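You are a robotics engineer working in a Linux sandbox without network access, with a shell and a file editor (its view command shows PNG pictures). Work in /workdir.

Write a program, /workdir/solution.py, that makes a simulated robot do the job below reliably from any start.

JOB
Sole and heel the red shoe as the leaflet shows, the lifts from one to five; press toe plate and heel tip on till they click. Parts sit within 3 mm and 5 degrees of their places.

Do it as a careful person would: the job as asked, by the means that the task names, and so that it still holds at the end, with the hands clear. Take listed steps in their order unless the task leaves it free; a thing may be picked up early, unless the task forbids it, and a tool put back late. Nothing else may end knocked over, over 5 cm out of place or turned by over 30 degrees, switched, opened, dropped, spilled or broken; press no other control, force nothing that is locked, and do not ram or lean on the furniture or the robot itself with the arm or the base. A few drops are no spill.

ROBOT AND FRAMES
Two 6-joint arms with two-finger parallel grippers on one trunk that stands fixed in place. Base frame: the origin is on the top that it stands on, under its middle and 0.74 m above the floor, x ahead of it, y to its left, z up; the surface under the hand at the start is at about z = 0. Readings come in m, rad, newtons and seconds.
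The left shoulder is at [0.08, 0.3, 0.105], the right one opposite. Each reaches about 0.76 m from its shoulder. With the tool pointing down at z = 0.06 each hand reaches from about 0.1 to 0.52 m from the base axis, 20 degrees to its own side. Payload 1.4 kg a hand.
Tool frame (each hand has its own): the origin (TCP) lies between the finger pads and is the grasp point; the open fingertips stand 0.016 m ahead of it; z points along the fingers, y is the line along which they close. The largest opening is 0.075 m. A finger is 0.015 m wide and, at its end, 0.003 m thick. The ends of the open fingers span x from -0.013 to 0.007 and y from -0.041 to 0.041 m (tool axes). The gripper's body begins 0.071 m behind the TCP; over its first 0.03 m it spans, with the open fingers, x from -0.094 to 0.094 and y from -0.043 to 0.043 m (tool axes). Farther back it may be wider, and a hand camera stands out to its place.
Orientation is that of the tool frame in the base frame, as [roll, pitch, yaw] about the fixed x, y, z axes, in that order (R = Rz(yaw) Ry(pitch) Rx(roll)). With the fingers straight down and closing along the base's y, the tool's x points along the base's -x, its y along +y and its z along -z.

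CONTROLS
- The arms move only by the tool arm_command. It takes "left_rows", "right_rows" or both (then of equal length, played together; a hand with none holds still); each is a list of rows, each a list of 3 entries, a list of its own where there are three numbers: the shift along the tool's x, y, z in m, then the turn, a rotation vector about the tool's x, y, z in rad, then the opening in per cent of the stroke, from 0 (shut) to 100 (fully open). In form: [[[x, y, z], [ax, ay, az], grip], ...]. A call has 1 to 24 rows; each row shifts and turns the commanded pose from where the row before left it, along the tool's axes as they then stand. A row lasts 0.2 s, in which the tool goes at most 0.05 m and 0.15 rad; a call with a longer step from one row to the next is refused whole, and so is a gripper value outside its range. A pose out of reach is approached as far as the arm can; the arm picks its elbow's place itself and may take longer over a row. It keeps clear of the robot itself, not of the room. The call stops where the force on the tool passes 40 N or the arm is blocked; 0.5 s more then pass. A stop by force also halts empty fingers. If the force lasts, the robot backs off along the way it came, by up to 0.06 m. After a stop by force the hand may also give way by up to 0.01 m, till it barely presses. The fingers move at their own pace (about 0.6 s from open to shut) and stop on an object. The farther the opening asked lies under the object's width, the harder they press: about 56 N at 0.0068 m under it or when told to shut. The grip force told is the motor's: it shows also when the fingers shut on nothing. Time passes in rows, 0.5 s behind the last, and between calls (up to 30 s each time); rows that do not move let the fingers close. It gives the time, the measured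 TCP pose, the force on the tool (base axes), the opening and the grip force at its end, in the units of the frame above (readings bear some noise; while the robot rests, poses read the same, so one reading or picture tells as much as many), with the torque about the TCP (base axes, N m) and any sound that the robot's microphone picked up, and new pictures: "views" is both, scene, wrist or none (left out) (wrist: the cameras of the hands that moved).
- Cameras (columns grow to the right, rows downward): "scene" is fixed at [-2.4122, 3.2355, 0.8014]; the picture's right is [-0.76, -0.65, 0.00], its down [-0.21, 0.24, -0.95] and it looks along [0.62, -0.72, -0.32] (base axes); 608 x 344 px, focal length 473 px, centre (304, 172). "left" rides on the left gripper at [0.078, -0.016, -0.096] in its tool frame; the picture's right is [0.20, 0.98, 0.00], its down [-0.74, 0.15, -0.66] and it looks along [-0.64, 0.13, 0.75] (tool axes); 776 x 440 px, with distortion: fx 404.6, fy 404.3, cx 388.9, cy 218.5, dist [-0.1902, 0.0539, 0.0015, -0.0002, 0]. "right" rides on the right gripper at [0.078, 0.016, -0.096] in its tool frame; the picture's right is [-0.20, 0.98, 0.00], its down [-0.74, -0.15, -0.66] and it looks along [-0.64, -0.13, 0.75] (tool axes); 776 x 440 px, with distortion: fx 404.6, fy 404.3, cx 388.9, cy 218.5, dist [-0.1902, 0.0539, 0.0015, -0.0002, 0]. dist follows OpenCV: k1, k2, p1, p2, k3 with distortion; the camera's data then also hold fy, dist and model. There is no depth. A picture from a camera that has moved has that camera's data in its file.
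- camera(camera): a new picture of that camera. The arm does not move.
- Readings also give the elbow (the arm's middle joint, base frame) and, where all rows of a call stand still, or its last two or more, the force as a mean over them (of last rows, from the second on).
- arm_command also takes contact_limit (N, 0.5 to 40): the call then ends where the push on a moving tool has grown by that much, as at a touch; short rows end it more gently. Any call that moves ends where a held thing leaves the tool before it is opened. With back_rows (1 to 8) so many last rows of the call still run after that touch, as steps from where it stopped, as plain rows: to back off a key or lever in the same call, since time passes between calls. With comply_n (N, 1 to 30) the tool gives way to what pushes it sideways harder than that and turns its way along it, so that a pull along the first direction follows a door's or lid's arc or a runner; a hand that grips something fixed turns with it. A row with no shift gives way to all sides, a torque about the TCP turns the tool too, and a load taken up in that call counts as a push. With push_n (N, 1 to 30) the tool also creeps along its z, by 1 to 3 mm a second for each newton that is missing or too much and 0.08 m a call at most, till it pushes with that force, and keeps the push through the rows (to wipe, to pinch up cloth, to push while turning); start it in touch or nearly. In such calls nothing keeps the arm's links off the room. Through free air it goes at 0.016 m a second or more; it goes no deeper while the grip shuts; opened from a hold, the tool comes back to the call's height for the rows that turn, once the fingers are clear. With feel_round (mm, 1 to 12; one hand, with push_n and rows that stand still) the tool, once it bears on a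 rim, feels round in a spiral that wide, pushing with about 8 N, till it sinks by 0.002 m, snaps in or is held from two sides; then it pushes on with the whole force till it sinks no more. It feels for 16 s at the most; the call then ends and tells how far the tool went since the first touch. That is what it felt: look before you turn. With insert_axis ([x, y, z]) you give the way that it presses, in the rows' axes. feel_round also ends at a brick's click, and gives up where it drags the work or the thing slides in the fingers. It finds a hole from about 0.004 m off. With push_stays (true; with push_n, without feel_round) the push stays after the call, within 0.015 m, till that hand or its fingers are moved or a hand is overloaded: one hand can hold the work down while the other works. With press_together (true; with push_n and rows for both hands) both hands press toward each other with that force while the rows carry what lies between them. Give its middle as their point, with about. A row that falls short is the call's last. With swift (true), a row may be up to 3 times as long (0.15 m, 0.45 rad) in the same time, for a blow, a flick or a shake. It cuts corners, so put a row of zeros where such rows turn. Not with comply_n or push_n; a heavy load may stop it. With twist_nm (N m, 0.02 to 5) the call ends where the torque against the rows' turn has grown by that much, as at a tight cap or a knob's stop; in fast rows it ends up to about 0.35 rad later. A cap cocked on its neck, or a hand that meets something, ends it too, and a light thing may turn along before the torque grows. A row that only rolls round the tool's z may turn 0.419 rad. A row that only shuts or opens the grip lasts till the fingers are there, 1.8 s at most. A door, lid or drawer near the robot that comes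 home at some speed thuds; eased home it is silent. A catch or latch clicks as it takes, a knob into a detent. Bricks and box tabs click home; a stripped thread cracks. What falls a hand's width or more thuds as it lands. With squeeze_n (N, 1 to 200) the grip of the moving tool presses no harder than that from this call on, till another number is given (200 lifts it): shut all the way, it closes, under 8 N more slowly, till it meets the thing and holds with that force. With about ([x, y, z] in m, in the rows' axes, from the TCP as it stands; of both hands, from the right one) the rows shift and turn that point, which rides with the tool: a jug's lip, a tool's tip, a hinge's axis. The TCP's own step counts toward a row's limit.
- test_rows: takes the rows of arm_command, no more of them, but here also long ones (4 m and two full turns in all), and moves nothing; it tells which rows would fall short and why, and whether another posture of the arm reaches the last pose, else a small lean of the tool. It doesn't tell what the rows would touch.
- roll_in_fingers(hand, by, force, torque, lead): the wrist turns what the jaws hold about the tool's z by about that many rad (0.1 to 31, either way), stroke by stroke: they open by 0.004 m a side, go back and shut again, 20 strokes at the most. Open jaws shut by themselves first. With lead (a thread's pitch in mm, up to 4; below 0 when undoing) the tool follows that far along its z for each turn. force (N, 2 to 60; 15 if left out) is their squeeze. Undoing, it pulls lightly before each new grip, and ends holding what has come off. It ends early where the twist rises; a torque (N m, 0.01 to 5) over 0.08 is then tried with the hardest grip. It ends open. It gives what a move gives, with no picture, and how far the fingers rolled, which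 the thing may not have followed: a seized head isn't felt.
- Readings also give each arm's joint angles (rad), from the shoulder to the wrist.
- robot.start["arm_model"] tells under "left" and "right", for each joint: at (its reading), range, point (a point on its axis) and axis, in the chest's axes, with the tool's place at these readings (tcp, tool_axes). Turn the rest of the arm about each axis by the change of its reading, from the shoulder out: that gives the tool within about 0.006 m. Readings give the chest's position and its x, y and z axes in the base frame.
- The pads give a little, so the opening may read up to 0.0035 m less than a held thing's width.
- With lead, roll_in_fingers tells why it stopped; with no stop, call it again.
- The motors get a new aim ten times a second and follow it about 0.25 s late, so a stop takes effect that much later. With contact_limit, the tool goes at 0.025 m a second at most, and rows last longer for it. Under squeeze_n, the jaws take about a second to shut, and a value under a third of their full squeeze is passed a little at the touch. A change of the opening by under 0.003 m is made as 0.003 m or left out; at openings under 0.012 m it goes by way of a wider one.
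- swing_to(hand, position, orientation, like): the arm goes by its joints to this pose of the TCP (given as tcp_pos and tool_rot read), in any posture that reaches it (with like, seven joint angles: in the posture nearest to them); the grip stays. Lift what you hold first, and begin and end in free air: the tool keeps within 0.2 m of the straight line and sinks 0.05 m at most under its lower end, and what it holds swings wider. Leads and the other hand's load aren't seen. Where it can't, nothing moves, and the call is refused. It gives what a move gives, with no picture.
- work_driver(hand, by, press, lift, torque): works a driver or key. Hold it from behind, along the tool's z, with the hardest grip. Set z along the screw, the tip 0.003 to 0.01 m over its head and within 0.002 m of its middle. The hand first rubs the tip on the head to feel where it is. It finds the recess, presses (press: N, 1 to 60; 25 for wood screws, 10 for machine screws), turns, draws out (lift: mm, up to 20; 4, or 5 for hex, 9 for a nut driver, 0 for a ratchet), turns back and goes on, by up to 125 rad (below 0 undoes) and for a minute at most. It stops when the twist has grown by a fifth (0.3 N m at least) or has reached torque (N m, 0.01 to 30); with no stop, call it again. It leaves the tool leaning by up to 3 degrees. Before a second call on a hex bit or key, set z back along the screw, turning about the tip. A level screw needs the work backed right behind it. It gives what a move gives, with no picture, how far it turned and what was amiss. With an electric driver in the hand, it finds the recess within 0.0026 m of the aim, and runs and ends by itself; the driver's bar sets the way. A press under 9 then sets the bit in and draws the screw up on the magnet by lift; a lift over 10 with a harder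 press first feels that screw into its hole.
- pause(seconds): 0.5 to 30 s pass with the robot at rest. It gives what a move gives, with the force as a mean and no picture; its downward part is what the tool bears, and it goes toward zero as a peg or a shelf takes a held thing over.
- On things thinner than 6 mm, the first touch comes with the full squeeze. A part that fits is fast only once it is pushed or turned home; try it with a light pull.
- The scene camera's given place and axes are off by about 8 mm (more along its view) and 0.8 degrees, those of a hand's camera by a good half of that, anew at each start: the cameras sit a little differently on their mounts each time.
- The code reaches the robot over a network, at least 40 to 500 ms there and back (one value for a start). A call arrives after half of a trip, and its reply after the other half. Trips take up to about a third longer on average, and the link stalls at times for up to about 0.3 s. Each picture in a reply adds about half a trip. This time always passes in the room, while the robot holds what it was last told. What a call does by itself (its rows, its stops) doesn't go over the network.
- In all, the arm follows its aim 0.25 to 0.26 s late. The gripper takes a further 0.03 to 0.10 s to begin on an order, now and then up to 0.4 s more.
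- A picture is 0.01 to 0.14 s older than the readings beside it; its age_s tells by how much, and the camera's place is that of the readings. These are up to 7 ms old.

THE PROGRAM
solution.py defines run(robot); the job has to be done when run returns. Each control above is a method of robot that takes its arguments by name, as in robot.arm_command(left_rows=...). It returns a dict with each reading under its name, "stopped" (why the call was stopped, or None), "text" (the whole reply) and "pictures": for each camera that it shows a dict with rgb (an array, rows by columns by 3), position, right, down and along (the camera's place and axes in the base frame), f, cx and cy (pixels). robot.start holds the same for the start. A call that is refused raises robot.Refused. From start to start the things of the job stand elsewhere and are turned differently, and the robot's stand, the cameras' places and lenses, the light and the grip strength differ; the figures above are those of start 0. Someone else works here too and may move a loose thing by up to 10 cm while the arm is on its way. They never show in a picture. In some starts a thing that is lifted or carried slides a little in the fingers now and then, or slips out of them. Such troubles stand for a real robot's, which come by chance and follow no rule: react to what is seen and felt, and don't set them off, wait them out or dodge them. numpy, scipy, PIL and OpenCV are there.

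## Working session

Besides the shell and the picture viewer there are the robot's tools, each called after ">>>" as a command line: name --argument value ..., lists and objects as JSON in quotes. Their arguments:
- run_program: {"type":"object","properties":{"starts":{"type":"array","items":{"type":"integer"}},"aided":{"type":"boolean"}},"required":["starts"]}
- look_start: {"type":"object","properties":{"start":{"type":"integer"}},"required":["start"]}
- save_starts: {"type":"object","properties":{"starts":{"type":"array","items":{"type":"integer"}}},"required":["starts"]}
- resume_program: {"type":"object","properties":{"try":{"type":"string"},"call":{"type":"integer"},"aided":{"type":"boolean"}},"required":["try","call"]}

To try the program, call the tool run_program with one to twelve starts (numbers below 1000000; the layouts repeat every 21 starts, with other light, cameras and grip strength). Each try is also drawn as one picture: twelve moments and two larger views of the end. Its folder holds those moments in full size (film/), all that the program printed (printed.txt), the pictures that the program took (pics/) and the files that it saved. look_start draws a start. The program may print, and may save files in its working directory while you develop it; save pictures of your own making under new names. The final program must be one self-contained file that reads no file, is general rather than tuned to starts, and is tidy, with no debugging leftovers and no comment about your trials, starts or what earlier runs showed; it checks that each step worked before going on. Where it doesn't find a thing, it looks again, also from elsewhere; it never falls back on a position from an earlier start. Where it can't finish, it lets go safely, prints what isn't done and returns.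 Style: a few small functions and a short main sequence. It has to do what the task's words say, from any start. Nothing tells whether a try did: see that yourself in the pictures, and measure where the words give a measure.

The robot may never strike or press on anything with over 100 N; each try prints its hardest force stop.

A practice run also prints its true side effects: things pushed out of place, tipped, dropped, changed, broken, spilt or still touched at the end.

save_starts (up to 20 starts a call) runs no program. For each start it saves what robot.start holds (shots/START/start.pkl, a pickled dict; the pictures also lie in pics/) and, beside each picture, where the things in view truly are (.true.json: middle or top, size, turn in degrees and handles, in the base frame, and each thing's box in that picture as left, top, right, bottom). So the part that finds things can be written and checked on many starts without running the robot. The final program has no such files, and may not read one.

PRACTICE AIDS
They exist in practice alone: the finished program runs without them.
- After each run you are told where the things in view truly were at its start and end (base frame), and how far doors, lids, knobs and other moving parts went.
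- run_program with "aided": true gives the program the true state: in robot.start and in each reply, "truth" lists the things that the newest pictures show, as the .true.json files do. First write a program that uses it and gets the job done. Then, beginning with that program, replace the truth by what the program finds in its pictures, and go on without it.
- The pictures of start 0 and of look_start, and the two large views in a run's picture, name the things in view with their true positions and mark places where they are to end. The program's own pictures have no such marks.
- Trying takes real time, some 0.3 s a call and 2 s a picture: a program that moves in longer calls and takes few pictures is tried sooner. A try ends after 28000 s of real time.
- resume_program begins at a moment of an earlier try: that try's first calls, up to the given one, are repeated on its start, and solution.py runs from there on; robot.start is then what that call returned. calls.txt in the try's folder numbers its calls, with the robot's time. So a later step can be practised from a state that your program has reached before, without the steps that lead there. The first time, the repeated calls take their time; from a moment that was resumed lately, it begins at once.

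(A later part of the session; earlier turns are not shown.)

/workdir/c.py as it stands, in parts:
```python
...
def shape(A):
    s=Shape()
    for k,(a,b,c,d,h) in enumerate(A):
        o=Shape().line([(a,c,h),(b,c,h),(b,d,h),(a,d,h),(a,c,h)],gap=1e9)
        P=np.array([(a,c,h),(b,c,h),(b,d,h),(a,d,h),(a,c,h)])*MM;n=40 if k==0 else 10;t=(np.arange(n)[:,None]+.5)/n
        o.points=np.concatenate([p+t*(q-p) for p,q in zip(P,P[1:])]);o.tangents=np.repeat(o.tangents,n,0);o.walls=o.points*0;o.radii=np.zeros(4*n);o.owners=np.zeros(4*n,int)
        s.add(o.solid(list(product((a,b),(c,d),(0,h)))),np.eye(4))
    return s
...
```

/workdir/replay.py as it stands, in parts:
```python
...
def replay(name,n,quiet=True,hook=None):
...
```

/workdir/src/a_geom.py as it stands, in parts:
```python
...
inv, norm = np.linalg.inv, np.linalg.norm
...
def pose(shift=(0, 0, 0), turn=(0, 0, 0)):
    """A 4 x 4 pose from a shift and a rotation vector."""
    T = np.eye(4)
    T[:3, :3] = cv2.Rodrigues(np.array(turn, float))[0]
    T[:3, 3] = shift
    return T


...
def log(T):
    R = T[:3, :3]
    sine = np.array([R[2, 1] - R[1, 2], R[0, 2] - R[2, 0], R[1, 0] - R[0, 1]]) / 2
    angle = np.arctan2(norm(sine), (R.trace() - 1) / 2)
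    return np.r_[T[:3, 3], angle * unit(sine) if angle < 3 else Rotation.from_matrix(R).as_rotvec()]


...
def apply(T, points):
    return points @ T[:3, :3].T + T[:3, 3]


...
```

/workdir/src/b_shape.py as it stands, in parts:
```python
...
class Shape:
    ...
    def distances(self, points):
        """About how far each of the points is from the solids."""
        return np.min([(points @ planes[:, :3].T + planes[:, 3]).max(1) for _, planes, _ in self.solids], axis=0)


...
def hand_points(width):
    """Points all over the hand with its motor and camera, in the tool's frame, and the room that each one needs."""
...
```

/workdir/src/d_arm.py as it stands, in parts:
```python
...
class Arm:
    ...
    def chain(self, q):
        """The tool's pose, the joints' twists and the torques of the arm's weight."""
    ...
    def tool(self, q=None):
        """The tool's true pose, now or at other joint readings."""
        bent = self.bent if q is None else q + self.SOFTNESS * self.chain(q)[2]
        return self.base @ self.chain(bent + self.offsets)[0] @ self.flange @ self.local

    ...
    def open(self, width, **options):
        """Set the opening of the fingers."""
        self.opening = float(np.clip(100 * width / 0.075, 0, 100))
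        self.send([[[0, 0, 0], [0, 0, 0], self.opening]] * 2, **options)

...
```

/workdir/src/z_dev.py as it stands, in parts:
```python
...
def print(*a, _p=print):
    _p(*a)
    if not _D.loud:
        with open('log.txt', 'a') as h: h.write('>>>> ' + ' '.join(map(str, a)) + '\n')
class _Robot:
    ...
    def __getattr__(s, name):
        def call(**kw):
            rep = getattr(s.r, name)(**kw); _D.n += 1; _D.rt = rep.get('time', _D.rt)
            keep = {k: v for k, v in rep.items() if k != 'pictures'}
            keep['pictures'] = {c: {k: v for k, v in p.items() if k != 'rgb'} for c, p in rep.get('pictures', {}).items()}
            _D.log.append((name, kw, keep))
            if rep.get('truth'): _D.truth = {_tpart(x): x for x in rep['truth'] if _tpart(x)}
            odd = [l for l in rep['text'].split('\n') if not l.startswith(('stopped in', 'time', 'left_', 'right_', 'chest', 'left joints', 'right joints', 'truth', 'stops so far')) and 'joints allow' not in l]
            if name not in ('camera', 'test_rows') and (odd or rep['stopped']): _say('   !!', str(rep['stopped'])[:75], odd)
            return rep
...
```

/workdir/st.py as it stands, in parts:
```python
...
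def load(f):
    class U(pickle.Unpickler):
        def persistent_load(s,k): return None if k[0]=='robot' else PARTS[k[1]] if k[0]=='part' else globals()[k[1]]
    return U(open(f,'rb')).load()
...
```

```bash
cd /workdir; sed -i "s/'truth', 'stops so far'))/'truth', 'stops so far', 'head pan'))/" src/z_dev.py; cat res.sh ex1.py ed.py replay.py; ls runs/022_start30 | head -50; grep -v "head pan" runs/022_start30/log.txt | cut -c1-220 | head -120
```

```text
#!/bin/bash
# ./res.sh statefile ex.py : dev build that resumes from a saved world; ex.py defines _go(world)
cd /workdir
python - "$1" <<'PY'
import sys,base64,zlib
d=base64.b64encode(zlib.compress(open(sys.argv[1],'rb').read())).decode()
open('tmp/_state.py','w').write(f'''
import base64 as _b, zlib as _z
def _run(robot):
    _go(_load(robot, _z.decompress(_b.b64decode("{d}"))))
''')
PY
./build.sh dev tmp/_state.py $2

def _go(world):
    _D.loud=True
    arm=world.left;part=TOE_PLATE
    travel(world, arm, up(part.entry + 0.018) @ world.seat(part) @ inv(arm.grasp))
    world.look(arm)
    align(world, part, up(part.entry + 0.006), 1, gain=1)
    for _ in range(4):
        align(world, part, pose((0, 0, part.entry + 0.002)), 7)
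        _, height, _ = align(world, part, pose((0, 0, part.entry - 0.004)), 1, gain=0.3, pace=0.002)
        if height<0.0025: break
    for f in (10,18,28):
        try:
            r=arm.robot.arm_command(left_rows=arm.rows([arm.aim]*6),push_n=f,insert_axis=(-arm.tool()[2,:3]).tolist(),views='none')
        except arm.robot.Refused as e:
            print('refused',e);break
        print(f,[l for l in r['text'].split('\n') if not l.startswith(('right','truth','chest'))])
        arm.read(r);world.look(arm)
    arm.open(0);world.look(arm)
def sub(f,a,b):
    f='/workdir/src/'+f;s=open(f).read(); assert s.count(a)==1,(f,a,s.count(a)); open(f,'w').write(s.replace(a,b))
def between(f,a,b,new):
    f='/workdir/src/'+f;s=open(f).read();i=s.index(a);j=len(s) if b is None else s.index(b,i);open(f,'w').write(s[:i]+new+s[j:])
"""replay a logged run through its own solution.py up to call n; gives the module's globals and the world"""
from new import Run,pickle,glob,np
import io,contextlib
class Stop(BaseException): pass
def replay(name,n,quiet=True,hook=None):
    r=Run(name);G={'__name__':'sol'};exec(compile(open(r.dir+'/solution.py').read(),'sol','exec'),G);G['_D'].save=False
    W=[];init=G['World'].__init__
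    def i2(s,*a): init(s,*a);W.append(s)
    G['World'].__init__=i2
    class Rb:
        start=r.log[0][2];Refused=KeyError;k=0
        def __getattr__(s,name):
            def f(**kw):
                s.k+=1
                if s.k>n: raise Stop
                nm,_,rep=r.log[s.k];assert nm==name,(s.k,nm,name);rep=dict(rep)
                if nm=='camera': rep['pictures']={kw['camera']:r.pic(s.k)}
                return rep
            return f
    if hook: hook(G)
    try:
        with contextlib.redirect_stdout(io.StringIO()) if quiet else contextlib.nullcontext(): G['_run'](G['_Robot'](Rb()))
    except Stop: pass
    return G,W[0],r
calls.txt
film
film.png
log.pkl
log.txt
o008.jpg
o010.jpg
o012.jpg
o014.jpg
o016.jpg
o018.jpg
o021.jpg
o023.jpg
o025.jpg
o028.jpg
o030.jpg
o032.jpg
o034.jpg
o037.jpg
o039.jpg
o043.jpg
o045.jpg
o048.jpg
o050.jpg
o052.jpg
o055.jpg
o059.jpg
o065.jpg
o069.jpg
o071.jpg
o073.jpg
o075.jpg
o077.jpg
o081.jpg
o083.jpg
o086.jpg
o088.jpg
o090.jpg
o092.jpg
o094.jpg
o096.jpg
o102.jpg
o106.jpg
o108.jpg
o111.jpg
o113.jpg
o115.jpg
o117.jpg
o119.jpg
o121.jpg
[0 0s] calibrate
[8 9s]   look l shoe:0.64/1.5 loc [ 0.2  0.1 -0.1] F [-2.7  2.2 -2.8] 
[10 11s]   look l shoe:0.81/1.5 loc [ 0.1  0.2 -0.1] F [-0.7  0.6  0. ] 
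[12 15s]   look l shoe:0.74/1.5 loc [ 0.  -0.1  0.1] F [-2.8  0.4 -2.4] 
[14 19s]   look l shoe:0.81/1.6 loc [ 0.1 -0.2 -0.2] F [-2.8  4.7 -4.2] 
[16 24s]   look l shoe:0.81/1.2 loc [ 0.2 -0.2  0.1] F [-3.5  0.6 -2.6] 
[18 29s]   look l shoe:0.85/0.7 loc [-0.1  0.1 -0.1] F [-0.9 -0.8  0.9] 
[21 37s]   look r shoe:0.76/1.3 loc [-0. -0. -0.] F [-3.8 -3.9 -3.7] 
[23 39s]   look r shoe:0.82/1.5 loc [ 0.1 -0.1 -0.1] F [-2.5 -7.  -5. ] 
[25 44s]   look r shoe:0.80/1.4 loc [ 0.2 -0.3 -0.1] F [-3.2 -5.1 -3.4] 
[26 49s] seek lift 1
[28 50s]   look r  loc [0. 0. 0.] F [-0.5 -0.9  1.8] 
[30 52s]   look r  loc [0. 0. 0.] F [2.4 0.1 1.3] 
[32 56s]   look r  loc [0. 0. 0.] F [ 0.6 -0.5  1.1] 
[32 56s] confirm lift 1
[34 58s]   look r lift1:0.92/1.3 loc [-0.1 -0.  -0. ] F [-4.6 -0.2 -1.8] 
[34 58s]    confirm -> True
[34 58s] fit_part shank
[34 58s] advance shank
[34 58s] seek shank
[37 63s]   look l shoe:0.91/0.3 loc [-0.2 -0.  -0.2] F [-0.2 -0.1  0.3] 
[37 63s] confirm shank
[39 68s]   look l shank:0.89/1.1 loc [0.  0.1 0. ] F [-2.3 -1.7 -1.5] 
[39 68s]    confirm -> True
[39 68s] choose_grip shank
[40 68s]   grip left tilt 15 [  0.   0.   0.   0.   0. 180.] (np.float64(0.028), False) at [335.5 478.2  29.6  -0.1  -0.4 -95.7]
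[40 68s] pick left shank  
[43 72s]   look l shank:0.92/0.9 sole:0.62/0.4 loc [-0.   0.1 -0.1] F [3.7 2.2 1.7] 
[45 74s]   look l shank:0.92/1.1 sole:0.92/0.5 loc [-0.2 -0.1 -0.2] F [-2.8 -1.2 -0.1] 
[48 76s]   look l shank:0.87/1.1 sole:0.94/0.5 loc [-0.  -0.3 -0. ] F [-0.3 -0.1  1.4] 
[50 78s]   look l shank:0.86/1.1 sole:0.93/0.5 loc [ 0.1 -0.5 -0.2] F [-0.1  0.3  2.2] 
[52 79s]   look l shank:0.87/1.1 sole:0.92/0.5 loc [ 0.1 -0.4 -0. ] F [-0.3  0.1  0.9] 
[55 81s]   look l sole:0.90/0.5 loc [0.2 0.  0.1] F [-0.9 -0.5 -2.3] 
[55 81s] set_down left
[55 81s] choose_berth left
[56 81s]   berth [200.   99.9   2.1  -9.5  16.5  59.5]
[59 88s]   held 0.73/0.8 moved [ 0.3  0.2  0.3 -0.3 -0.2  0.1] w 0.0144
[59 88s]   look l  loc [0. 0. 0.] F [ 2.4 -1.2  0.9] 
[61 92s] let_go left
[65 96s]   look l shank:0.54/0.9 loc [ 0.  0. -0.] F [-1.2  0.2 -0.5] 
[65 96s]    advance -> False
[65 96s] advance shank
[65 96s] confirm shank
[69 108s]   look r lift5:0.92/0.5 shank:0.57/1.1 loc [-0. -0.  0.] F [0.8 5.9 0.3] 
[71 114s]   look r shoe:0.53/1.4 lift2:0.87/1.1 lift3:0.90/1.3 lift5:0.89/1.3 loc [-0. -0.  0.] F [ 1.2 -0.2  2. ] 
[73 120s]   look r  loc [0. 0. 0.] F [-1.8 -2.8 -0.4] 
[73 120s]    confirm -> False
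[73 120s] seek shank
[75 125s]   look r lift2:0.97/1.1 lift3:0.89/1.3 lift5:0.93/1.3 loc [0.2 0.1 0.2] F [-0.9 -3.6 -2.6] 
[75 125s] confirm shank
[77 128s]   look r lift2:0.96/0.6 lift5:0.91/0.8 shank:0.63/1.1 loc [ 0.  -0.   0.2] F [1.4 1.5 1.2] 
[77 128s]    confirm -> True
[77 128s] choose_grip shank
[78 128s]   grip right tilt 15 [  0.   0.   0.   0.   0. 180.] (np.float64(0.028), False) at [192.1 -26.4   5.4 -28.9  11.3  76.5]
[78 128s] pick right shank  
[81 131s]   look r lift3:0.94/1.0 lift5:0.92/1.2 shank:0.64/1.1 loc [-0.3 -0.1  0.1] F [-1.5 -5.  -0.5] 
[83 133s]   look r lift3:0.90/0.2 lift5:0.89/0.6 shank:0.67/1.1 loc [-0.3  0.1 -0.2] F [ 0.1 -0.5  1.6] 
[86 136s]   look r lift2:0.96/0.2 lift5:0.84/0.3 shank:0.61/1.1 loc [-0.2  0.1 -0.2] F [-0.5  0.7  1. ] 
[88 137s]   look r lift2:0.94/0.2 shank:0.58/1.1 loc [ 0.   0.  -0.3] F [-0.7  5.7  8. ] 
[90 138s]   look r lift2:0.93/0.2 shank:0.60/1.1 loc [ 0.2 -0.3 -0.4] F [-0.7  5.4 12.6] 
[92 139s]   look r lift2:0.93/0.2 shank:0.59/1.1 loc [ 0.2 -0.2 -0.4] F [-1.9  6.6 18.8] 
[94 140s]   look r lift2:0.92/0.2 shank:0.57/1.1 loc [-0.2 -0.5 -0.4] F [-1.8  6.3 20.5] 
[96 141s]   look r lift2:0.91/0.2 shank:0.56/1.1 loc [-0.6 -0.8 -0.8] F [-2.1  5.6 26.8] 
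>>>> Something is in the hand's way at the shank.
[97 142s] recover
[100 146s] advance shank
[100 146s] confirm shank
[102 150s]   look r lift2:0.96/0.6 lift5:0.92/0.7 shank:0.63/1.1 loc [-0.  -0.1  0.2] F [-0.1 -0.4  1.8] 
[102 150s]    confirm -> True
[102 150s] choose_grip shank
[103 150s]   grip right tilt 15 [ 32.    0.   15.1   0.    0.  180. ] (np.float64(0.028), False) at [193.8 -23.7  -0.3 -24.3  10.1  77.1]
[103 150s] pick right shank  
[106 152s]   look r lift5:0.91/0.3 shank:0.69/0.6 loc [ 0.1 -0.3  0.4] F [-0.4 -5.7 -1.1] 
[108 154s]   look r shank:0.73/0.7 loc [-0.  -0.1  0.1] F [ 0.5 -2.4  0.6] 
[111 157s]   look r shank:0.75/0.7 loc [-0.1  0.4 -0. ] F [-0.3  0.3  1.4] 
[113 158s]   look r shank:0.74/0.7 loc [-0.2  0.3 -0.1] F [-0.1  6.6  8.7] 
[115 159s]   look r shank:0.70/0.7 loc [-0.1  0.2 -0.1] F [-2.7 -0.7 11.8] 
[117 160s]   look r shank:0.70/0.7 loc [0.1 0.2 0.1] F [-2.4  0.8 15. ] 
[119 161s]   look r shank:0.71/0.7 loc [0.2 0.2 0.1] F [-1.2  5.4 19.7] 
[121 162s]   look r shank:0.70/0.7 loc [0.1 0.2 0. ] F [-3.5  4.8 20.8] 
[124 165s]   held 0.77/0.4 moved [-0.  -0.9  0.2  0.1 -0.1 -0.6] w 0.0152
[124 165s]   look r  loc [0. 0. 0.] F [ 1.4  5.6 -0.7] 
[124 165s] set_down right
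[124 165s] choose_berth right
[127 165s]   berth [180.  100.    0.8 -31.7   5.6 157.1]
[130 174s]   held 0.68/0.4 moved [ 0.1  0.2 -0.   0.1 -0.  -0.5] w 0.0152
[130 174s]   look r  loc [0. 0. 0.] F [ 0.6 -7.7 -0.3] 
[132 178s] let_go right
[136 182s]   look r shank:0.75/0.7 loc [-0. -0.  0.] F [-1.  -0.7 -1.4] 
[136 182s]    advance -> False
[136 182s] advance shank
[136 182s] confirm shank
[140 195s]   look l shoe:0.84/0.3 toepl:0.89/0.5 shank:0.68/1.0 loc [-0.1 -0.1  0. ] F [ 0.4 -1.2  0.6] 
[140 195s]    confirm -> True
[140 195s] choose_grip shank
[141 195s]   grip left tilt 21 [  0.   0.   0.   0.   0. 180.] (np.float64(0.028), True) at [184.   97.7   5.9 -27.9  -0.  158.4]
[141 195s] pick left shank  
[144 198s]   look l lift2:0.95/1.0 corkf:0.88/0.7 toepl:0.88/1.3 shank:0.69/0.8 loc [-0.2  0.1 -0.1] F [-2.3  3.2 -0.1] 
[146 200s]   look l lift1:0.93/0.2 lift2:0.96/0.7 toepl:0.88/1.3 shank:0.66/0.9 loc [-0.2  0.1 -0.1] F [ 0.4 -0.8  1.4] 
[149 203s]   look l lift1:0.82/0.9 lift2:0.95/0.7 lift5:0.90/1.1 toepl:0.87/1.1 shank:0.64/0.9 loc [-0.1 -0.  -0.1] F [ 1.4 -4.   1.3] 
[151 204s]   look l lift1:0.78/0.9 lift2:0.95/0.7 lift5:0.88/1.0 toepl:0.89/0.9 shank:0.63/0.9 loc [-0.1 -0.1  0. ] F [ 1.2 -1.9  1.2] 
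[154 206s]     check 0.51/0.6 False [ 0.1  0.  -0.1 -0.  -0.  -0.2]
[154 206s]     check 0.64/0.6 True [ 6.7 -1.1 -2.8 -5.3 -5.8 -2. ]
[154 206s]   held 0.64/0.6 moved [ 6.7 -1.1 -2.8 -5.3 -5.8 -2. ] w 0.0144
[154 206s]   look l lift1:0.84/1.3 lift2:0.95/1.0 lift5:0.89/1.0 toepl:0.88/1.2 loc [-0.5  0.2 -0.1] F [ 0.6  0.2 -1.9] 
[154 206s] insert shank
[157 213s]   look l shoe:0.91/0.2 corkf:0.62/0.7 toepl:0.67/0.7 loc [0.  0.2 0.1] F [-3.5 -0.3 -2.9]  seat [-1.7 -0.2 61.2 -0.1 -0.2 -0. ] T[ 1.7 -0.4 59.4] yaw 182 tilt 173
[159 215s]   look l shoe:0.92/0.3 corkf:0.62/0.7 sole:0.89/0.4 toepl:0.59/0.7 loc [-0.3 -0.2 -0.3] F [2.7 0.8 2.7]  seat [ 0.1 -1.2 50.1 -0.1 -0.1 -0.3] T[ 2.7 -0.4 48.4] yaw 182 tilt 173
[159 215s] thread shank
[161 216s]   look l shoe:0.92/0.3 corkf:0.64/0.7 sole:0.89/0.4 toepl:0.55/0.6 loc [-0.2 -0.2 -0.4] F [1.4 0.1 2. ]  seat [ 0.1 -0.5 46.  -0.1 -0.1 -0.3] T[ 2.7 -0.4 43.4] yaw 182 tilt 173
[163 217s]   look l shoe:0.91/0.3 corkf:0.61/0.7 sole:0.88/0.4 loc [-0.2 -0.1 -0.2] F [ 1.  -0.4  1.2]  seat [ 0.1 -0.5 45.1 -0.1 -0.2 -0.2] T[ 2.7 -0.4 43.4] yaw 182 tilt 173
[165 218s]   look l shoe:0.92/0.3 corkf:0.60/0.7 sole:0.88/0.4 toepl:0.54/0.7 loc [-0.1 -0.1 -0.2] F [ 2.5 -0.1  2. ]  seat [ 0.  -0.5 45.   0.1 -0.1  0.1] T[ 2.7 -0.4 42.4] yaw 182 tilt 173
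[167 220s]   look l shoe:0.92/0.3 corkf:0.62/0.7 sole:0.89/0.4 toepl:0.60/0.6 loc [-0.2 -0.2 -0.3] F [2.  1.  6.5]  seat [-0.1 -0.9 40.5  0.2 -0.2  0.1] T[ 2.7 -0.4 38.4] yaw 182 tilt 173
[167 220s]    thread -> True
[167 220s] lower shank
[169 223s]     check 0.61/0.6 True [-2.2  0.1  3.1  0.4 -1.4  0.3]
[169 223s]   held 0.63/0.6 moved [-2.2  0.2  3.1  0.3 -1.3  0.3] w 0.0144
[169 223s]   look l shoe:0.82/0.4 corkf:0.51/0.4 sole:0.90/0.2 loc [1.3 0.2 0.2] F [ 0.6 -0.4  3.9]  seat [ 8.7  3.4 16.1  1.5 -4.7  0.2] T[13.7  3.6 11.4] yaw 183 tilt 169
[171 225s]   look l shoe:0.79/0.5 corkf:0.56/0.5 sole:0.90/0.3 loc [2.  0.1 0.2] F [-0.5 -0.4  2.9]  seat [ 9.4  4.2 10.8  0.6 -2.6 -0.1] T[14.7  3.6  7.4] yaw 182 tilt 174
[173 226s]   look l shoe:0.80/0.4 corkf:0.55/0.5 sole:0.91/0.3 loc [ 1.2 -0.2  0.6] F [ 3.  -6.6  3.4]  seat [ 4.3  2.4  7.6  0.5 -1.6 -0.1] T[10.7  2.6  6.4] yaw 181 tilt 176
```

```bash
cd /workdir; grep -v "head pan" runs/022_start31/log.txt | grep -n -E "lift 3|lift 4|through|way|!!|grip|berth" | cut -c1-220 | head -120
```

```text
24:[37 66s] choose_grip shank
25:[38 66s]   grip left tilt 24 [  0.   0.   0.   0.   0. 180.] (np.float64(0.028), True) at [217.7 426.2  26.7   0.   -0.3 -88.6]
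79:[113 129s] choose_grip cork filler
80:[131 129s]   grip left tilt 5 [ 0.1 -0.   0.   0.   0.  90. ] (np.float64(0.062161747177262236), False) at [220.5 308.3  19.9   0.   -0.2 -88.8]
88:[144 145s] choose_berth left
89:[146 145s]   berth [180. 100.   0.  -0.  -0. 180.]
91:[151 156s]    !! stopped in row 5 (left hand): the force on the tool changed by as much as w []
99:[157 165s] choose_grip cork filler
100:[158 165s]   grip left tilt 15 [ 0.1 -0.   0.   0.   0.  90. ] (np.float64(0.062161747177262236), True) at [178.2  98.8   1.2   0.3   0.7 179.7]
125:[188 203s] choose_grip sole
126:[189 203s]   grip left tilt 21 [  0.    0.2   0.    0.    0.  180. ] (np.float64(0.06545653961172188), True) at [331.6 398.5  27.2  -0.1  -0.1 -88.6]
157:[224 242s] choose_grip toe plate
158:[225 242s]   grip left tilt 28 [ 0. -0.  0.  0.  0. 90.] (np.float64(0.03577740740740741), True) at [221.6 248.2  20.   -0.2   0.2 -88.9]
166:[240 254s]    !! stopped in row 1 (left hand): the force on the tool changed by as much as w []
176:[254 271s]    !! None ['heard: snap']
188:[262 284s] choose_grip lift 1
189:[263 284s]   grip right tilt 15 [ 0.2 -0.   0.   0.   0.  90. ] (np.float64(0.072695), False) at [ 238.8 -196.    21.7    0.2   -0.4  -97.5]
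199:[280 301s] choose_berth right
200:[283 301s]   berth [ 160.  100.    0.   -0.    0. -100.]
202:[288 313s]    !! stopped in row 6 (right hand): the force on the tool changed by as much as  []
208:[293 321s]    !! None ["right hand out of reach, approached as far as the arm can: row 9 (row 9: the arm would meet the robot's body; short by 0.006 m and 0.017 rad)"]
209:>>>> The right arm did not get through.
215:[299 332s] choose_grip lift 1
216:[300 332s]   grip left tilt 15 [ 0.2 -0.   0.   0.   0.  90. ] (np.float64(0.072695), True) at [159.8  99.7   2.3   0.2  -0.1 -99.8]
244:[332 368s] choose_grip lift 2
245:[333 368s]   grip right tilt 15 [ 0.1 -0.   0.   0.   0.  90. ] (np.float64(0.07140149999999999), False) at [165.8 -95.1  21.8  -0.   -0.5 -97.5]
255:[350 387s] choose_berth right
256:[353 387s]   berth [ 160.  100.    0.   -0.   -0. -100.]
257:[354 395s]    !! None ["right hand out of reach, approached as far as the arm can: row 16 (row 16: the arm would meet the robot's body; short by 0.023 m and 0.052 rad)"]
258:>>>> The right arm did not get through.
261:[355 396s] choose_berth right
262:[395 396s]   berth [ 200.    0.    0.   -0.    0. -140.]
264:[399 417s]    !! stopped in row 6 (right hand): the force on the tool changed by as much as  []
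271:[408 432s] choose_grip lift 2
272:[409 432s]   grip right tilt 5 [ 0.1 -0.   0.   0.   0.  90. ] (np.float64(0.07140149999999999), False) at [ 201.1    0.3    2.2   -0.1   -0.  -140. ]
277:[419 448s]    !! None ['the right forearm leant on something, up to 6 N']
279:[421 449s]    !! None ['the right forearm leant on something, up to 9 N']
281:[423 450s]    !! None ['the right forearm leant on something, up to 10 N']
283:[425 451s]    !! None ['the right forearm leant on something, up to 12 N']
285:[427 452s]    !! None ['the right forearm leant on something, up to 13 N']
287:[429 454s]    !! None ['the right forearm leant on something, up to 14 N']
288:[430 455s]    !! None ['the right forearm leant on something, up to 4 N']
291:[431 455s] choose_berth right
292:[434 455s]   berth [ 160.  140.    0.   -0.    0. -100.]
294:[439 470s]    !! stopped in row 6 (right hand): the force on the tool changed by as much as  []
302:[447 485s] choose_grip lift 2
303:[448 485s]   grip left tilt 15 [ 0.1 -0.   0.   0.   0.  90. ] (np.float64(0.07140149999999999), True) at [ 159.6  141.3    3.     0.2   -0.1 -100.1]
330:[485 519s] fit_part lift 3
331:[485 519s] advance lift 3
332:[485 519s] confirm lift 3
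335:[488 525s] choose_grip lift 3
336:[489 525s]   grip right tilt 15 [ 0.1 -0.   0.   0.   0.  90. ] (np.float64(0.07020749999999999), False) at [ 334.6 -116.9   21.    -0.     0.1  -97. ]
337:[489 525s] pick right lift 3  
348:[508 545s] choose_berth right
349:[511 545s]   berth [ 160.  100.    0.    0.    0. -100.]
350:[512 552s]    !! None ["right hand out of reach, approached as far as the arm can: row 18 (row 18: the arm would meet the robot's body; short by 0.024 m and 0.052 rad)"]
351:>>>> The right arm did not get through.
354:[513 553s] choose_berth right
355:[552 553s]   berth [ 200.    0.    0.    0.    0. -140.]
357:[556 574s]    !! stopped in row 5 (right hand): the force on the tool changed by as much as  []
360:[562 581s] advance lift 3
361:[562 581s] confirm lift 3
364:[565 590s] choose_grip lift 3
365:[566 590s]   grip right tilt 5 [ 0.1 -0.   0.   0.   0.  90. ] (np.float64(0.07020749999999999), False) at [ 200.4    0.6    1.7   -0.1    0.  -140.3]
366:[566 590s] pick right lift 3  
370:[576 606s]    !! None ['the right forearm leant on something, up to 6 N']
372:[578 607s]    !! None ['the right forearm leant on something, up to 9 N']
374:[580 608s]    !! None ['the right forearm leant on something, up to 10 N']
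376:[582 609s]    !! None ['the right forearm leant on something, up to 10 N']
378:[584 610s]    !! None ['the right forearm leant on something, up to 13 N']
380:[586 611s]    !! None ['the right forearm leant on something, up to 13 N']
381:>>>> Something is in the hand's way at the lift 3.
383:[587 612s]    !! None ['the right forearm leant on something, up to 12 N']
384:[588 614s]    !! None ['the right forearm leant on something, up to 12 N']
385:[589 615s] advance lift 3
386:[589 615s] confirm lift 3
389:[592 623s] choose_grip lift 3
390:[593 623s]   grip right tilt 15 [ 0.1 -0.   0.   0.   0.  90. ] (np.float64(0.07020749999999999), False) at [ 200.3    0.5    1.2    0.    -0.6 -140.1]
391:[593 623s] pick right lift 3  
393:>>>> The lift 3 is not where it was.
395:[600 637s] advance lift 3
396:[600 637s] seek lift 3
398:[603 646s] confirm lift 3
401:[605 650s] choose_grip lift 3
402:[606 650s]   grip right tilt 5 [ 0.1 -0.   0.   0.   0.  90. ] (np.float64(0.0642075), False) at [ 197.6   -1.9    2.4   -0.3    0.  -141. ]
403:[606 650s] pick right lift 3  
406:[614 664s]    !! None ['the right forearm leant on something, up to 10 N']
408:[616 665s]    !! None ['the right forearm leant on something, up to 21 N']
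410:[618 666s]    !! None ['the right forearm leant on something, up to 27 N']
412:[620 667s]    !! None ['the right forearm leant on something, up to 38 N', 'hardest press of base, trunk or arm so far: 38 N']
414:[622 669s]    !! stopped in row 1 (right hand): the arm was blocked (forearm on something ou ['the right forearm leant on something, up to 41 N', 'hardest press of base, trunk or arm so far: 41 N']
415:>>>> Something is in the hand's way at the lift 3.
417:[623 670s]    !! None ['the right forearm leant on something, up to 17 N', 'hardest press of base, trunk or arm so far: 41 N']
418:[624 672s]    !! None ['the right forearm leant on something, up to 16 N', 'hardest press of base, trunk or arm so far: 41 N']
419:[625 673s]    !! None ['hardest press of base, trunk or arm so far: 41 N']
420:[625 673s] advance lift 3
421:[625 673s] confirm lift 3
422:[626 679s]    !! None ['hardest press of base, trunk or arm so far: 41 N']
423:[627 681s]    !! None ['hardest press of base, trunk or arm so far: 41 N']
425:[629 686s]    !! None ['hardest press of base, trunk or arm so far: 41 N']
428:[630 686s] choose_grip lift 3
429:[631 686s]   grip right tilt 5 [ 0.1 -0.   0.   0.   0.  90. ] (np.float64(0.07020749999999999), False) at [ 197.6   -1.3    1.7   -0.3   -0.5 -140.9]
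430:[631 686s] pick right lift 3  
431:[632 688s]    !! None ['hardest press of base, trunk or arm so far: 41 N']
432:[633 693s]    !! None ['hardest press of base, trunk or arm so far: 41 N']
433:[634 694s]    !! None ['hardest press of base, trunk or arm so far: 41 N']
435:[636 696s]    !! None ['hardest press of base, trunk or arm so far: 41 N']
437:[638 697s]    !! None ['hardest press of base, trunk or arm so far: 41 N']
438:[639 698s]    !! None ['hardest press of base, trunk or arm so far: 41 N']
440:[641 700s]    !! None ['hardest press of base, trunk or arm so far: 41 N']
442:[643 701s]    !! None ['hardest press of base, trunk or arm so far: 41 N']
443:[644 702s]    !! None ['hardest press of base, trunk or arm so far: 41 N']
446:[645 702s] choose_berth right
447:[648 702s]   berth [180.  80.   0.   0.  -0. 180.]
448:[649 709s]    !! None ['hardest press of base, trunk or arm so far: 41 N']
450:[651 711s]    !! None ['hardest press of base, trunk or arm so far: 41 N']
451:[652 712s]    !! stopped in row 5 (right hand): the force on the tool changed by as much as  ['hardest press of base, trunk or arm so far: 41 N']
453:[653 714s]    !! None ['hardest press of base, trunk or arm so far: 41 N']
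454:[654 715s]    !! None ['hardest press of base, trunk or arm so far: 41 N']
455:[655 716s]    !! None ['hardest press of base, trunk or arm so far: 41 N']
```

```bash
cd /workdir; cat mont.py cr.py new.py; python mont.py 2 0.8 runs/022_start30/o0{55,59,65,69,77,86}.jpg
```

```text
import sys,cv2,numpy as np,glob
def mont(files,out,cols=2,sc=1.0,flip=True):
    ims=[]
    for f in files:
        im=cv2.imread(f) if isinstance(f,str) else f
        if flip: im=im[::-1,::-1].copy()
        if sc!=1: im=cv2.resize(im,None,fx=sc,fy=sc,interpolation=cv2.INTER_AREA if sc<1 else cv2.INTER_CUBIC)
        if isinstance(f,str): cv2.putText(im,f.split('/')[-1][:-4],(4,14),0,0.5,(0,255,255),1)
        ims.append(im)
    H=max(i.shape[0] for i in ims);W=max(i.shape[1] for i in ims)
    ims=[np.pad(i,((0,H-i.shape[0]),(0,W-i.shape[1]),(0,0))) for i in ims]
    while len(ims)%cols: ims.append(np.zeros_like(ims[0]))
    cv2.imwrite(out,np.vstack([np.hstack(ims[i:i+cols]) for i in range(0,len(ims),cols)]))
if __name__=='__main__':
    mont(sys.argv[3:],'tmp/m.png',int(sys.argv[1]),float(sys.argv[2]))
from new import *
def crop(R,n,box,sc=3):
    im=cv2.imread(f'{R.dir}/o{n:03d}.jpg')[::-1,::-1];x0,y0,x1,y1=box
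    im=cv2.resize(im[y0:y1,x0:x1],None,fx=sc,fy=sc,interpolation=cv2.INTER_CUBIC);cv2.putText(im,str(n),(4,20),0,.7,(0,255,255),2);return im
def raw(R,n,box,sc=3,g=.8):
    im=(View(R.pic(n)).rgb/255)**g*255;im=im.astype(np.uint8)[::-1,::-1,::-1];x0,y0,x1,y1=box
    return cv2.resize(im[y0:y1,x0:x1],None,fx=sc,fy=sc,interpolation=cv2.INTER_CUBIC)
if __name__=='__main__':
    R=Run(sys.argv[1]);b=eval(sys.argv[2]);sc=float(sys.argv[3]);ns=list(map(int,sys.argv[4:]))
    mont([f(R,n,b,sc) for f in (crop,raw) for n in ns],'tmp/m.png',len(ns),1,False)
import glob,pickle,time,json,sys
for f in sorted(glob.glob('/workdir/src/[a-y]_*.py')): exec(compile(open(f).read(),f,'exec'))
from mont import mont
np.set_printoptions(precision=3,suppress=True,linewidth=200)
def draw(view,items,sc=1,box=None):
    im=view.rgb.astype(np.uint8)[:,:,::-1].copy()
    if box is None: box=(0,0,*CANVAS)
    x0,y0,x1,y1=box;im=cv2.resize(im[y0:y1,x0:x1],None,fx=sc,fy=sc,interpolation=cv2.INTER_CUBIC)
    for it in items:
        p,n=view.edges(*it)
        if not len(p): continue
        uv=project(apply(it[1],p));d,f=view.measure(uv,n,2)
        for u,dd,ff in zip(uv,d,f):
            cv2.circle(im,tuple(np.rint(((u-[x0,y0]+.5)*sc-.5)*16).astype(int)),int(10*max(1,sc/2)),(0,255,0) if ff*np.exp(-(dd/1.2)**2)>.3 else (255,0,255),-1,cv2.LINE_AA,4)
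    return im
class Fake:
    def __init__(s,start): s.start=start;s.next=start
    def camera(s,camera): return s.next
def tpart(x):
    n=x['name']
    if n=='heel lift': return LIFTS[int(np.argmin(np.abs(np.array([.05,.048,.046,.043,.041])-x['size'][1])))]
    return {'cork filler':CORK,'leather sole':SOLE,'rubber heel tip':HEEL_TIP,'shank':SHANK,'toe plate':TOE_PLATE}.get(n)
def tpose(x):
    p=tpart(x);m=(p.shape.points.min(0)+p.shape.points.max(0))/2
    return level([*x['centre'][:2],x['foot_top_z'][0]+p.foot],x['yaw']*DEG)@pose([-m[0],-m[1],0])
def md(v): return np.r_[v[:3]/MM,v[3:]/DEG].round(2)
class Run:
    def __init__(s,name):
        s.dir=glob.glob(f'/workdir/runs/{name}*')[0];s.log=pickle.load(open(s.dir+'/log.pkl','rb'))
        fs=sorted(glob.glob(s.dir+'/pics/*.png'),key=lambda f:int(f.split('/')[-1].split('_')[0]))
        cams=[i for i,l in enumerate(s.log) if l[0]=='camera'];s.files=dict(zip(cams,fs[len(fs)-len(cams):]))
    def pic(s,n):
        p=dict(next(iter(s.log[n][2]['pictures'].values())));p['rgb']=cv2.imread(s.files[n])[:,:,::-1].copy();return p
    def crop(s,n,box,sc=4):
        im=cv2.imread(s.files[n])[::-1,::-1];x0,y0,x1,y1=box
        im=cv2.resize(im[y0:y1,x0:x1],None,fx=sc,fy=sc,interpolation=cv2.INTER_CUBIC);cv2.putText(im,str(n),(4,20),0,.7,(0,255,255),2);return im
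```

View /workdir/tmp/m.png

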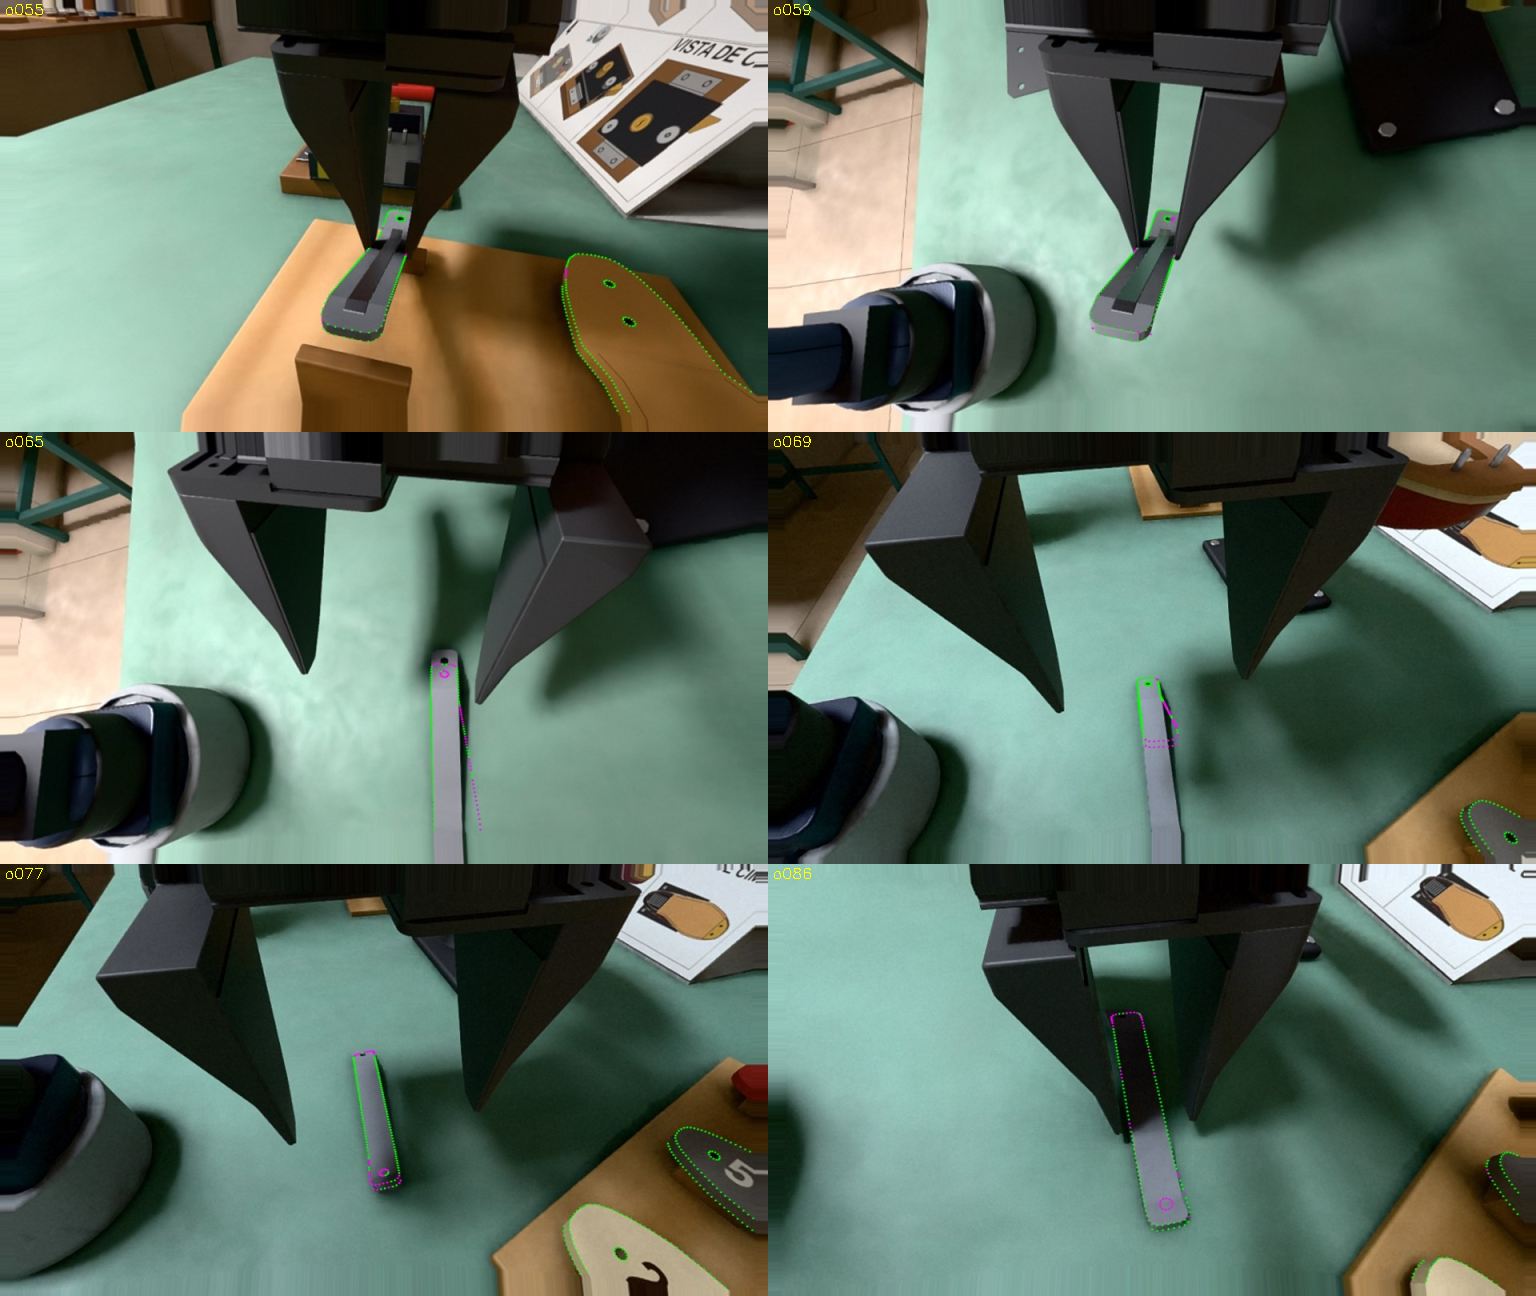

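```bash
cd /workdir; python - <<'E'
import pickle,numpy as np
L=pickle.load(open('runs/022_start30/log.pkl','rb'))
for i in range(57,67):
    n,kw,r=L[i]
    print(i,n,{k:(len(v) if 'rows' in k else v) for k,v in kw.items()},r.get('time'),r.get('left_tcp_pos'),r.get('left_tool_rot'),r.get('left_ft_force'),r.get('left_grip_width'),r.get('left_finger_force'),r.get('heard'),r.get('stopped'))
    for x in r.get('truth',[]) or []:
        if x['name']=='shank': print('     ',{k:x[k] for k in x if k in('centre','yaw','tilt','foot_top_z')})
print(L[60][2]['text'][:1500])
E
cat runs/022_start30/printed.txt | head -30
```

```text
57 arm_command {'left_rows': 24, 'views': 'none'} 87.1 [0.1933, 0.0506, 0.1156] [3.007, -0.445, -1.798] [1.0, 0.1, 1.6] 0.0144 50.7 None None
      {'centre': [0.184, 0.032, 0.119], 'yaw': -102.0, 'tilt': 43, 'foot_top_z': [0.069, 0.17]}
58 arm_command {'left_rows': 1, 'views': 'none'} 87.9 [0.1805, 0.0476, 0.0986] [2.925, -0.501, -1.764] [2.4, -1.2, 0.9] 0.0144 51.3 None None
      {'centre': [0.171, 0.03, 0.103], 'yaw': -99.0, 'tilt': 47, 'foot_top_z': [0.051, 0.155]}
59 camera {'camera': 'left'} None None None None None None None None
      {'centre': [0.171, 0.03, 0.103], 'yaw': -99.0, 'tilt': 47, 'foot_top_z': [0.051, 0.155]}
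60 arm_command {'left_rows': 4, 'views': 'none'} 89.7 [0.1801, 0.0421, 0.0699] [2.917, -0.51, -1.763] [1.6, 0.9, 1.6] 0.0144 50.7 None None
      {'centre': [0.172, 0.026, 0.074], 'yaw': -98.0, 'tilt': 47, 'foot_top_z': [0.022, 0.127]}
61 arm_command {'left_rows': 9, 'views': 'none', 'contact_limit': 5} 92.1 [0.1796, 0.043, 0.0533] [2.915, -0.51, -1.761] [-0.1, -0.1, 1.5] 0.0144 50.8 None None
      {'centre': [0.171, 0.026, 0.058], 'yaw': -98.0, 'tilt': 47, 'foot_top_z': [0.005, 0.11]}
62 arm_command {'left_rows': 2, 'views': 'none'} 93.1 [0.1789, 0.0426, 0.0533] [2.918, -0.512, -1.765] [1.5, 1.1, 0.4] 0.0226 0.1 None None
      {'centre': [0.185, -0.008, 0.003], 'yaw': -98.0, 'tilt': 161, 'foot_top_z': [-0.032, 0.039]}
63 arm_command {'left_rows': 3, 'views': 'none'} 94.3 [0.1808, 0.0413, 0.0731] [2.922, -0.513, -1.77] [-0.8, 0.2, -2.6] 0.0226 0.0 None None
      {'centre': [0.185, -0.008, 0.003], 'yaw': -98.0, 'tilt': 161, 'foot_top_z': [-0.032, 0.039]}
64 arm_command {'left_rows': 2, 'views': 'none'} 95.7 [0.1804, 0.0412, 0.0736] [2.917, -0.516, -1.766] [-1.2, 0.2, -0.5] 0.0749 0.0 None None
      {'centre': [0.185, -0.008, 0.003], 'yaw': -98.0, 'tilt': 161, 'foot_top_z': [-0.032, 0.039]}
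65 camera {'camera': 'left'} None None None None None None None None
      {'centre': [0.185, -0.008, 0.003], 'yaw': -98.0, 'tilt': 161, 'foot_top_z': [-0.032, 0.039]}
66 arm_command {'left_rows': 20, 'views': 'none'} 100.9 [0.2601, 0.3014, 0.2164] [3.141, 0.316, -3.126] [-1.5, -0.5, -0.8] 0.0749 0.1 None None
      {'centre': [0.185, -0.008, 0.003], 'yaw': -98.0, 'tilt': 161, 'foot_top_z': [-0.032, 0.039]}
time: 89.7
left_tcp_pos: [0.1801, 0.0421, 0.0699]
left_tool_rot: [2.917, -0.51, -1.763]
left_ft_force: [1.6, 0.9, 1.6]
left_wrist_torque: [0.07, -0.05, -0.08]
left_grip_width: 0.0144
left_finger_force: 50.7
left_joint angles: [0.696, -0.073, 0.0, 2.313, 0.862, 1.018, 2.028]
left_elbow: [0.061, 0.3001, 0.3681]
right_tcp_pos: [0.2621, -0.2983, 0.2155]
right_tool_rot: [-3.135, 0.321, -3.138]
right_ft_force: [0.5, 0.5, -0.4]
right_wrist_torque: [-0.02, -0.04, 0.01]
right_grip_width: 0.0749
right_finger_force: 0.1
right_joint angles: [0.016, -0.319, 0.0, 1.714, 1.426, 1.581, 0.012]
right_elbow: [-0.0029, -0.301, 0.3558]
left joints allow a turn about the tool's z of: [4.363, 0.0]
chest position: [0.0002, 0.0, 0.1049]
chest axes: [[1.0, 0.0, 0.0], [0.0, 1.0, 0.0], [0.0, 0.0, 1.0]]
head pan, tilt: [0.288, 1.002]
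Something is in the hand's way at the shank.
Stopped: the shank is not to be seen. Not done: shank, cork filler, sole, toe plate, lift 1, lift 2, lift 3, lift 4, lift 5, heel tip.
cpu 193
```

View /workdir/runs/022_start31/film.png

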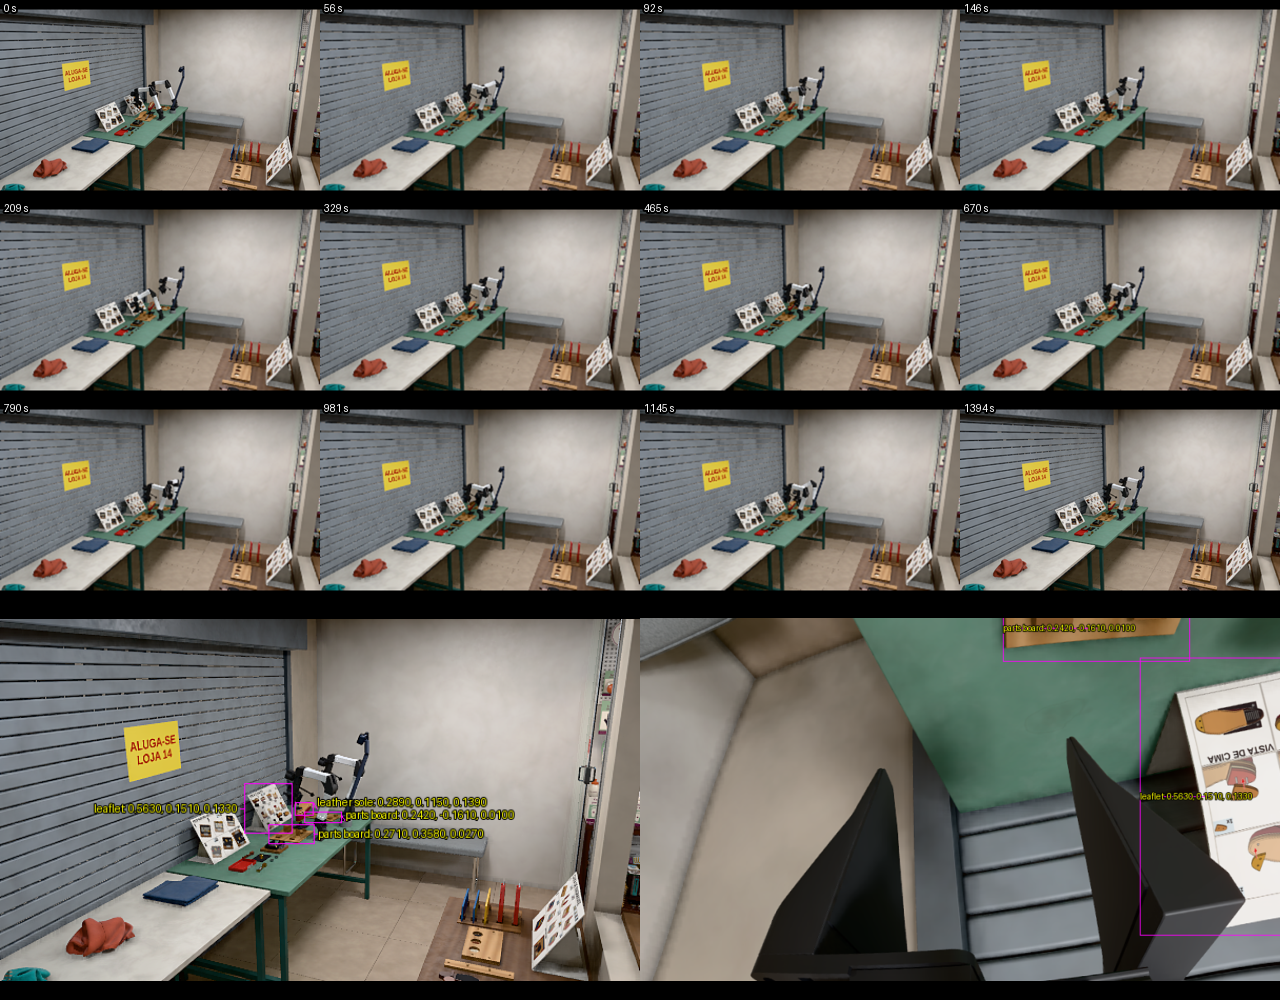

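```bash
cd /workdir; cat > t_link.py <<'E'
from replay import *
import sys
G,W,r=replay('022_start31',425)
globals().update({k:v for k,v in G.items() if not k.startswith('__')})
arm=W.right
print(arm.points,arm.axes,arm.at,arm.limits,arm.home,sep='\n')
def jp(arm,q):
    T,pts,ax=np.eye(4),[],[]
    for axis,point,angle in zip(arm.axes,arm.points,q-arm.at):
        pts.append(apply(T,point));ax.append(T[:3,:3]@axis);j=pose(turn=axis*angle);j[:3,3]=point-j[:3,:3]@point;T=T@j
    return np.array(pts),np.array(ax)
for i,(n,kw,rep) in enumerate(r.log):
    if n=='arm_command' and ('leant' in rep['text'] or 'meet' in rep['text']) and i<900:
        q=np.array(rep['right_joint angles'])[arm.moving]
        b=q+arm.SOFTNESS*arm.chain(q)[2]+arm.offsets
        P,A=jp(arm,b);P=apply(arm.base,P)
        T=arm.tool(q)
        hp=apply(T,hand_points(0.07)[0])
        print(i,[l[-60:] for l in rep['text'].split('\n') if 'leant' in l or 'meet' in l],'q',q.round(2),'tcp',T[:3,3].round(3))
        print('    d shoe',(W.shoe.shape.distances(apply(inv(W.shoe.pose),P))*1000).round(0),'hand',(W.shoe.shape.distances(apply(inv(W.shoe.pose),hp)).min()*1000).round(0),'pole',(norm(P[:,:2],axis=1)*1000).round(0),'hand',(norm(hp[:,:2],axis=1).min()*1000).round(0),hp[norm(hp[:,:2],axis=1).argmin()].round(3))
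        if i in (425,354,612): print(P.round(3),apply(inv(T),P).round(3))
E
OMP_NUM_THREADS=1 python t_link.py 2>&1 | cut -c1-200 | head -150
```

```text
Traceback (most recent call last):
  File "/workdir/t_link.py", line 6, in <module>
    print(arm.points,arm.axes,arm.at,arm.limits,arm.home,sep='\n')
    ~~~~~^^^^^^^^^^^^^^^^^^^^^^^^^^^^^^^^^^^^^^^^^^^^^^^^^^^^^^^^^
TypeError: print() got an unexpected keyword argument 'sep'
```

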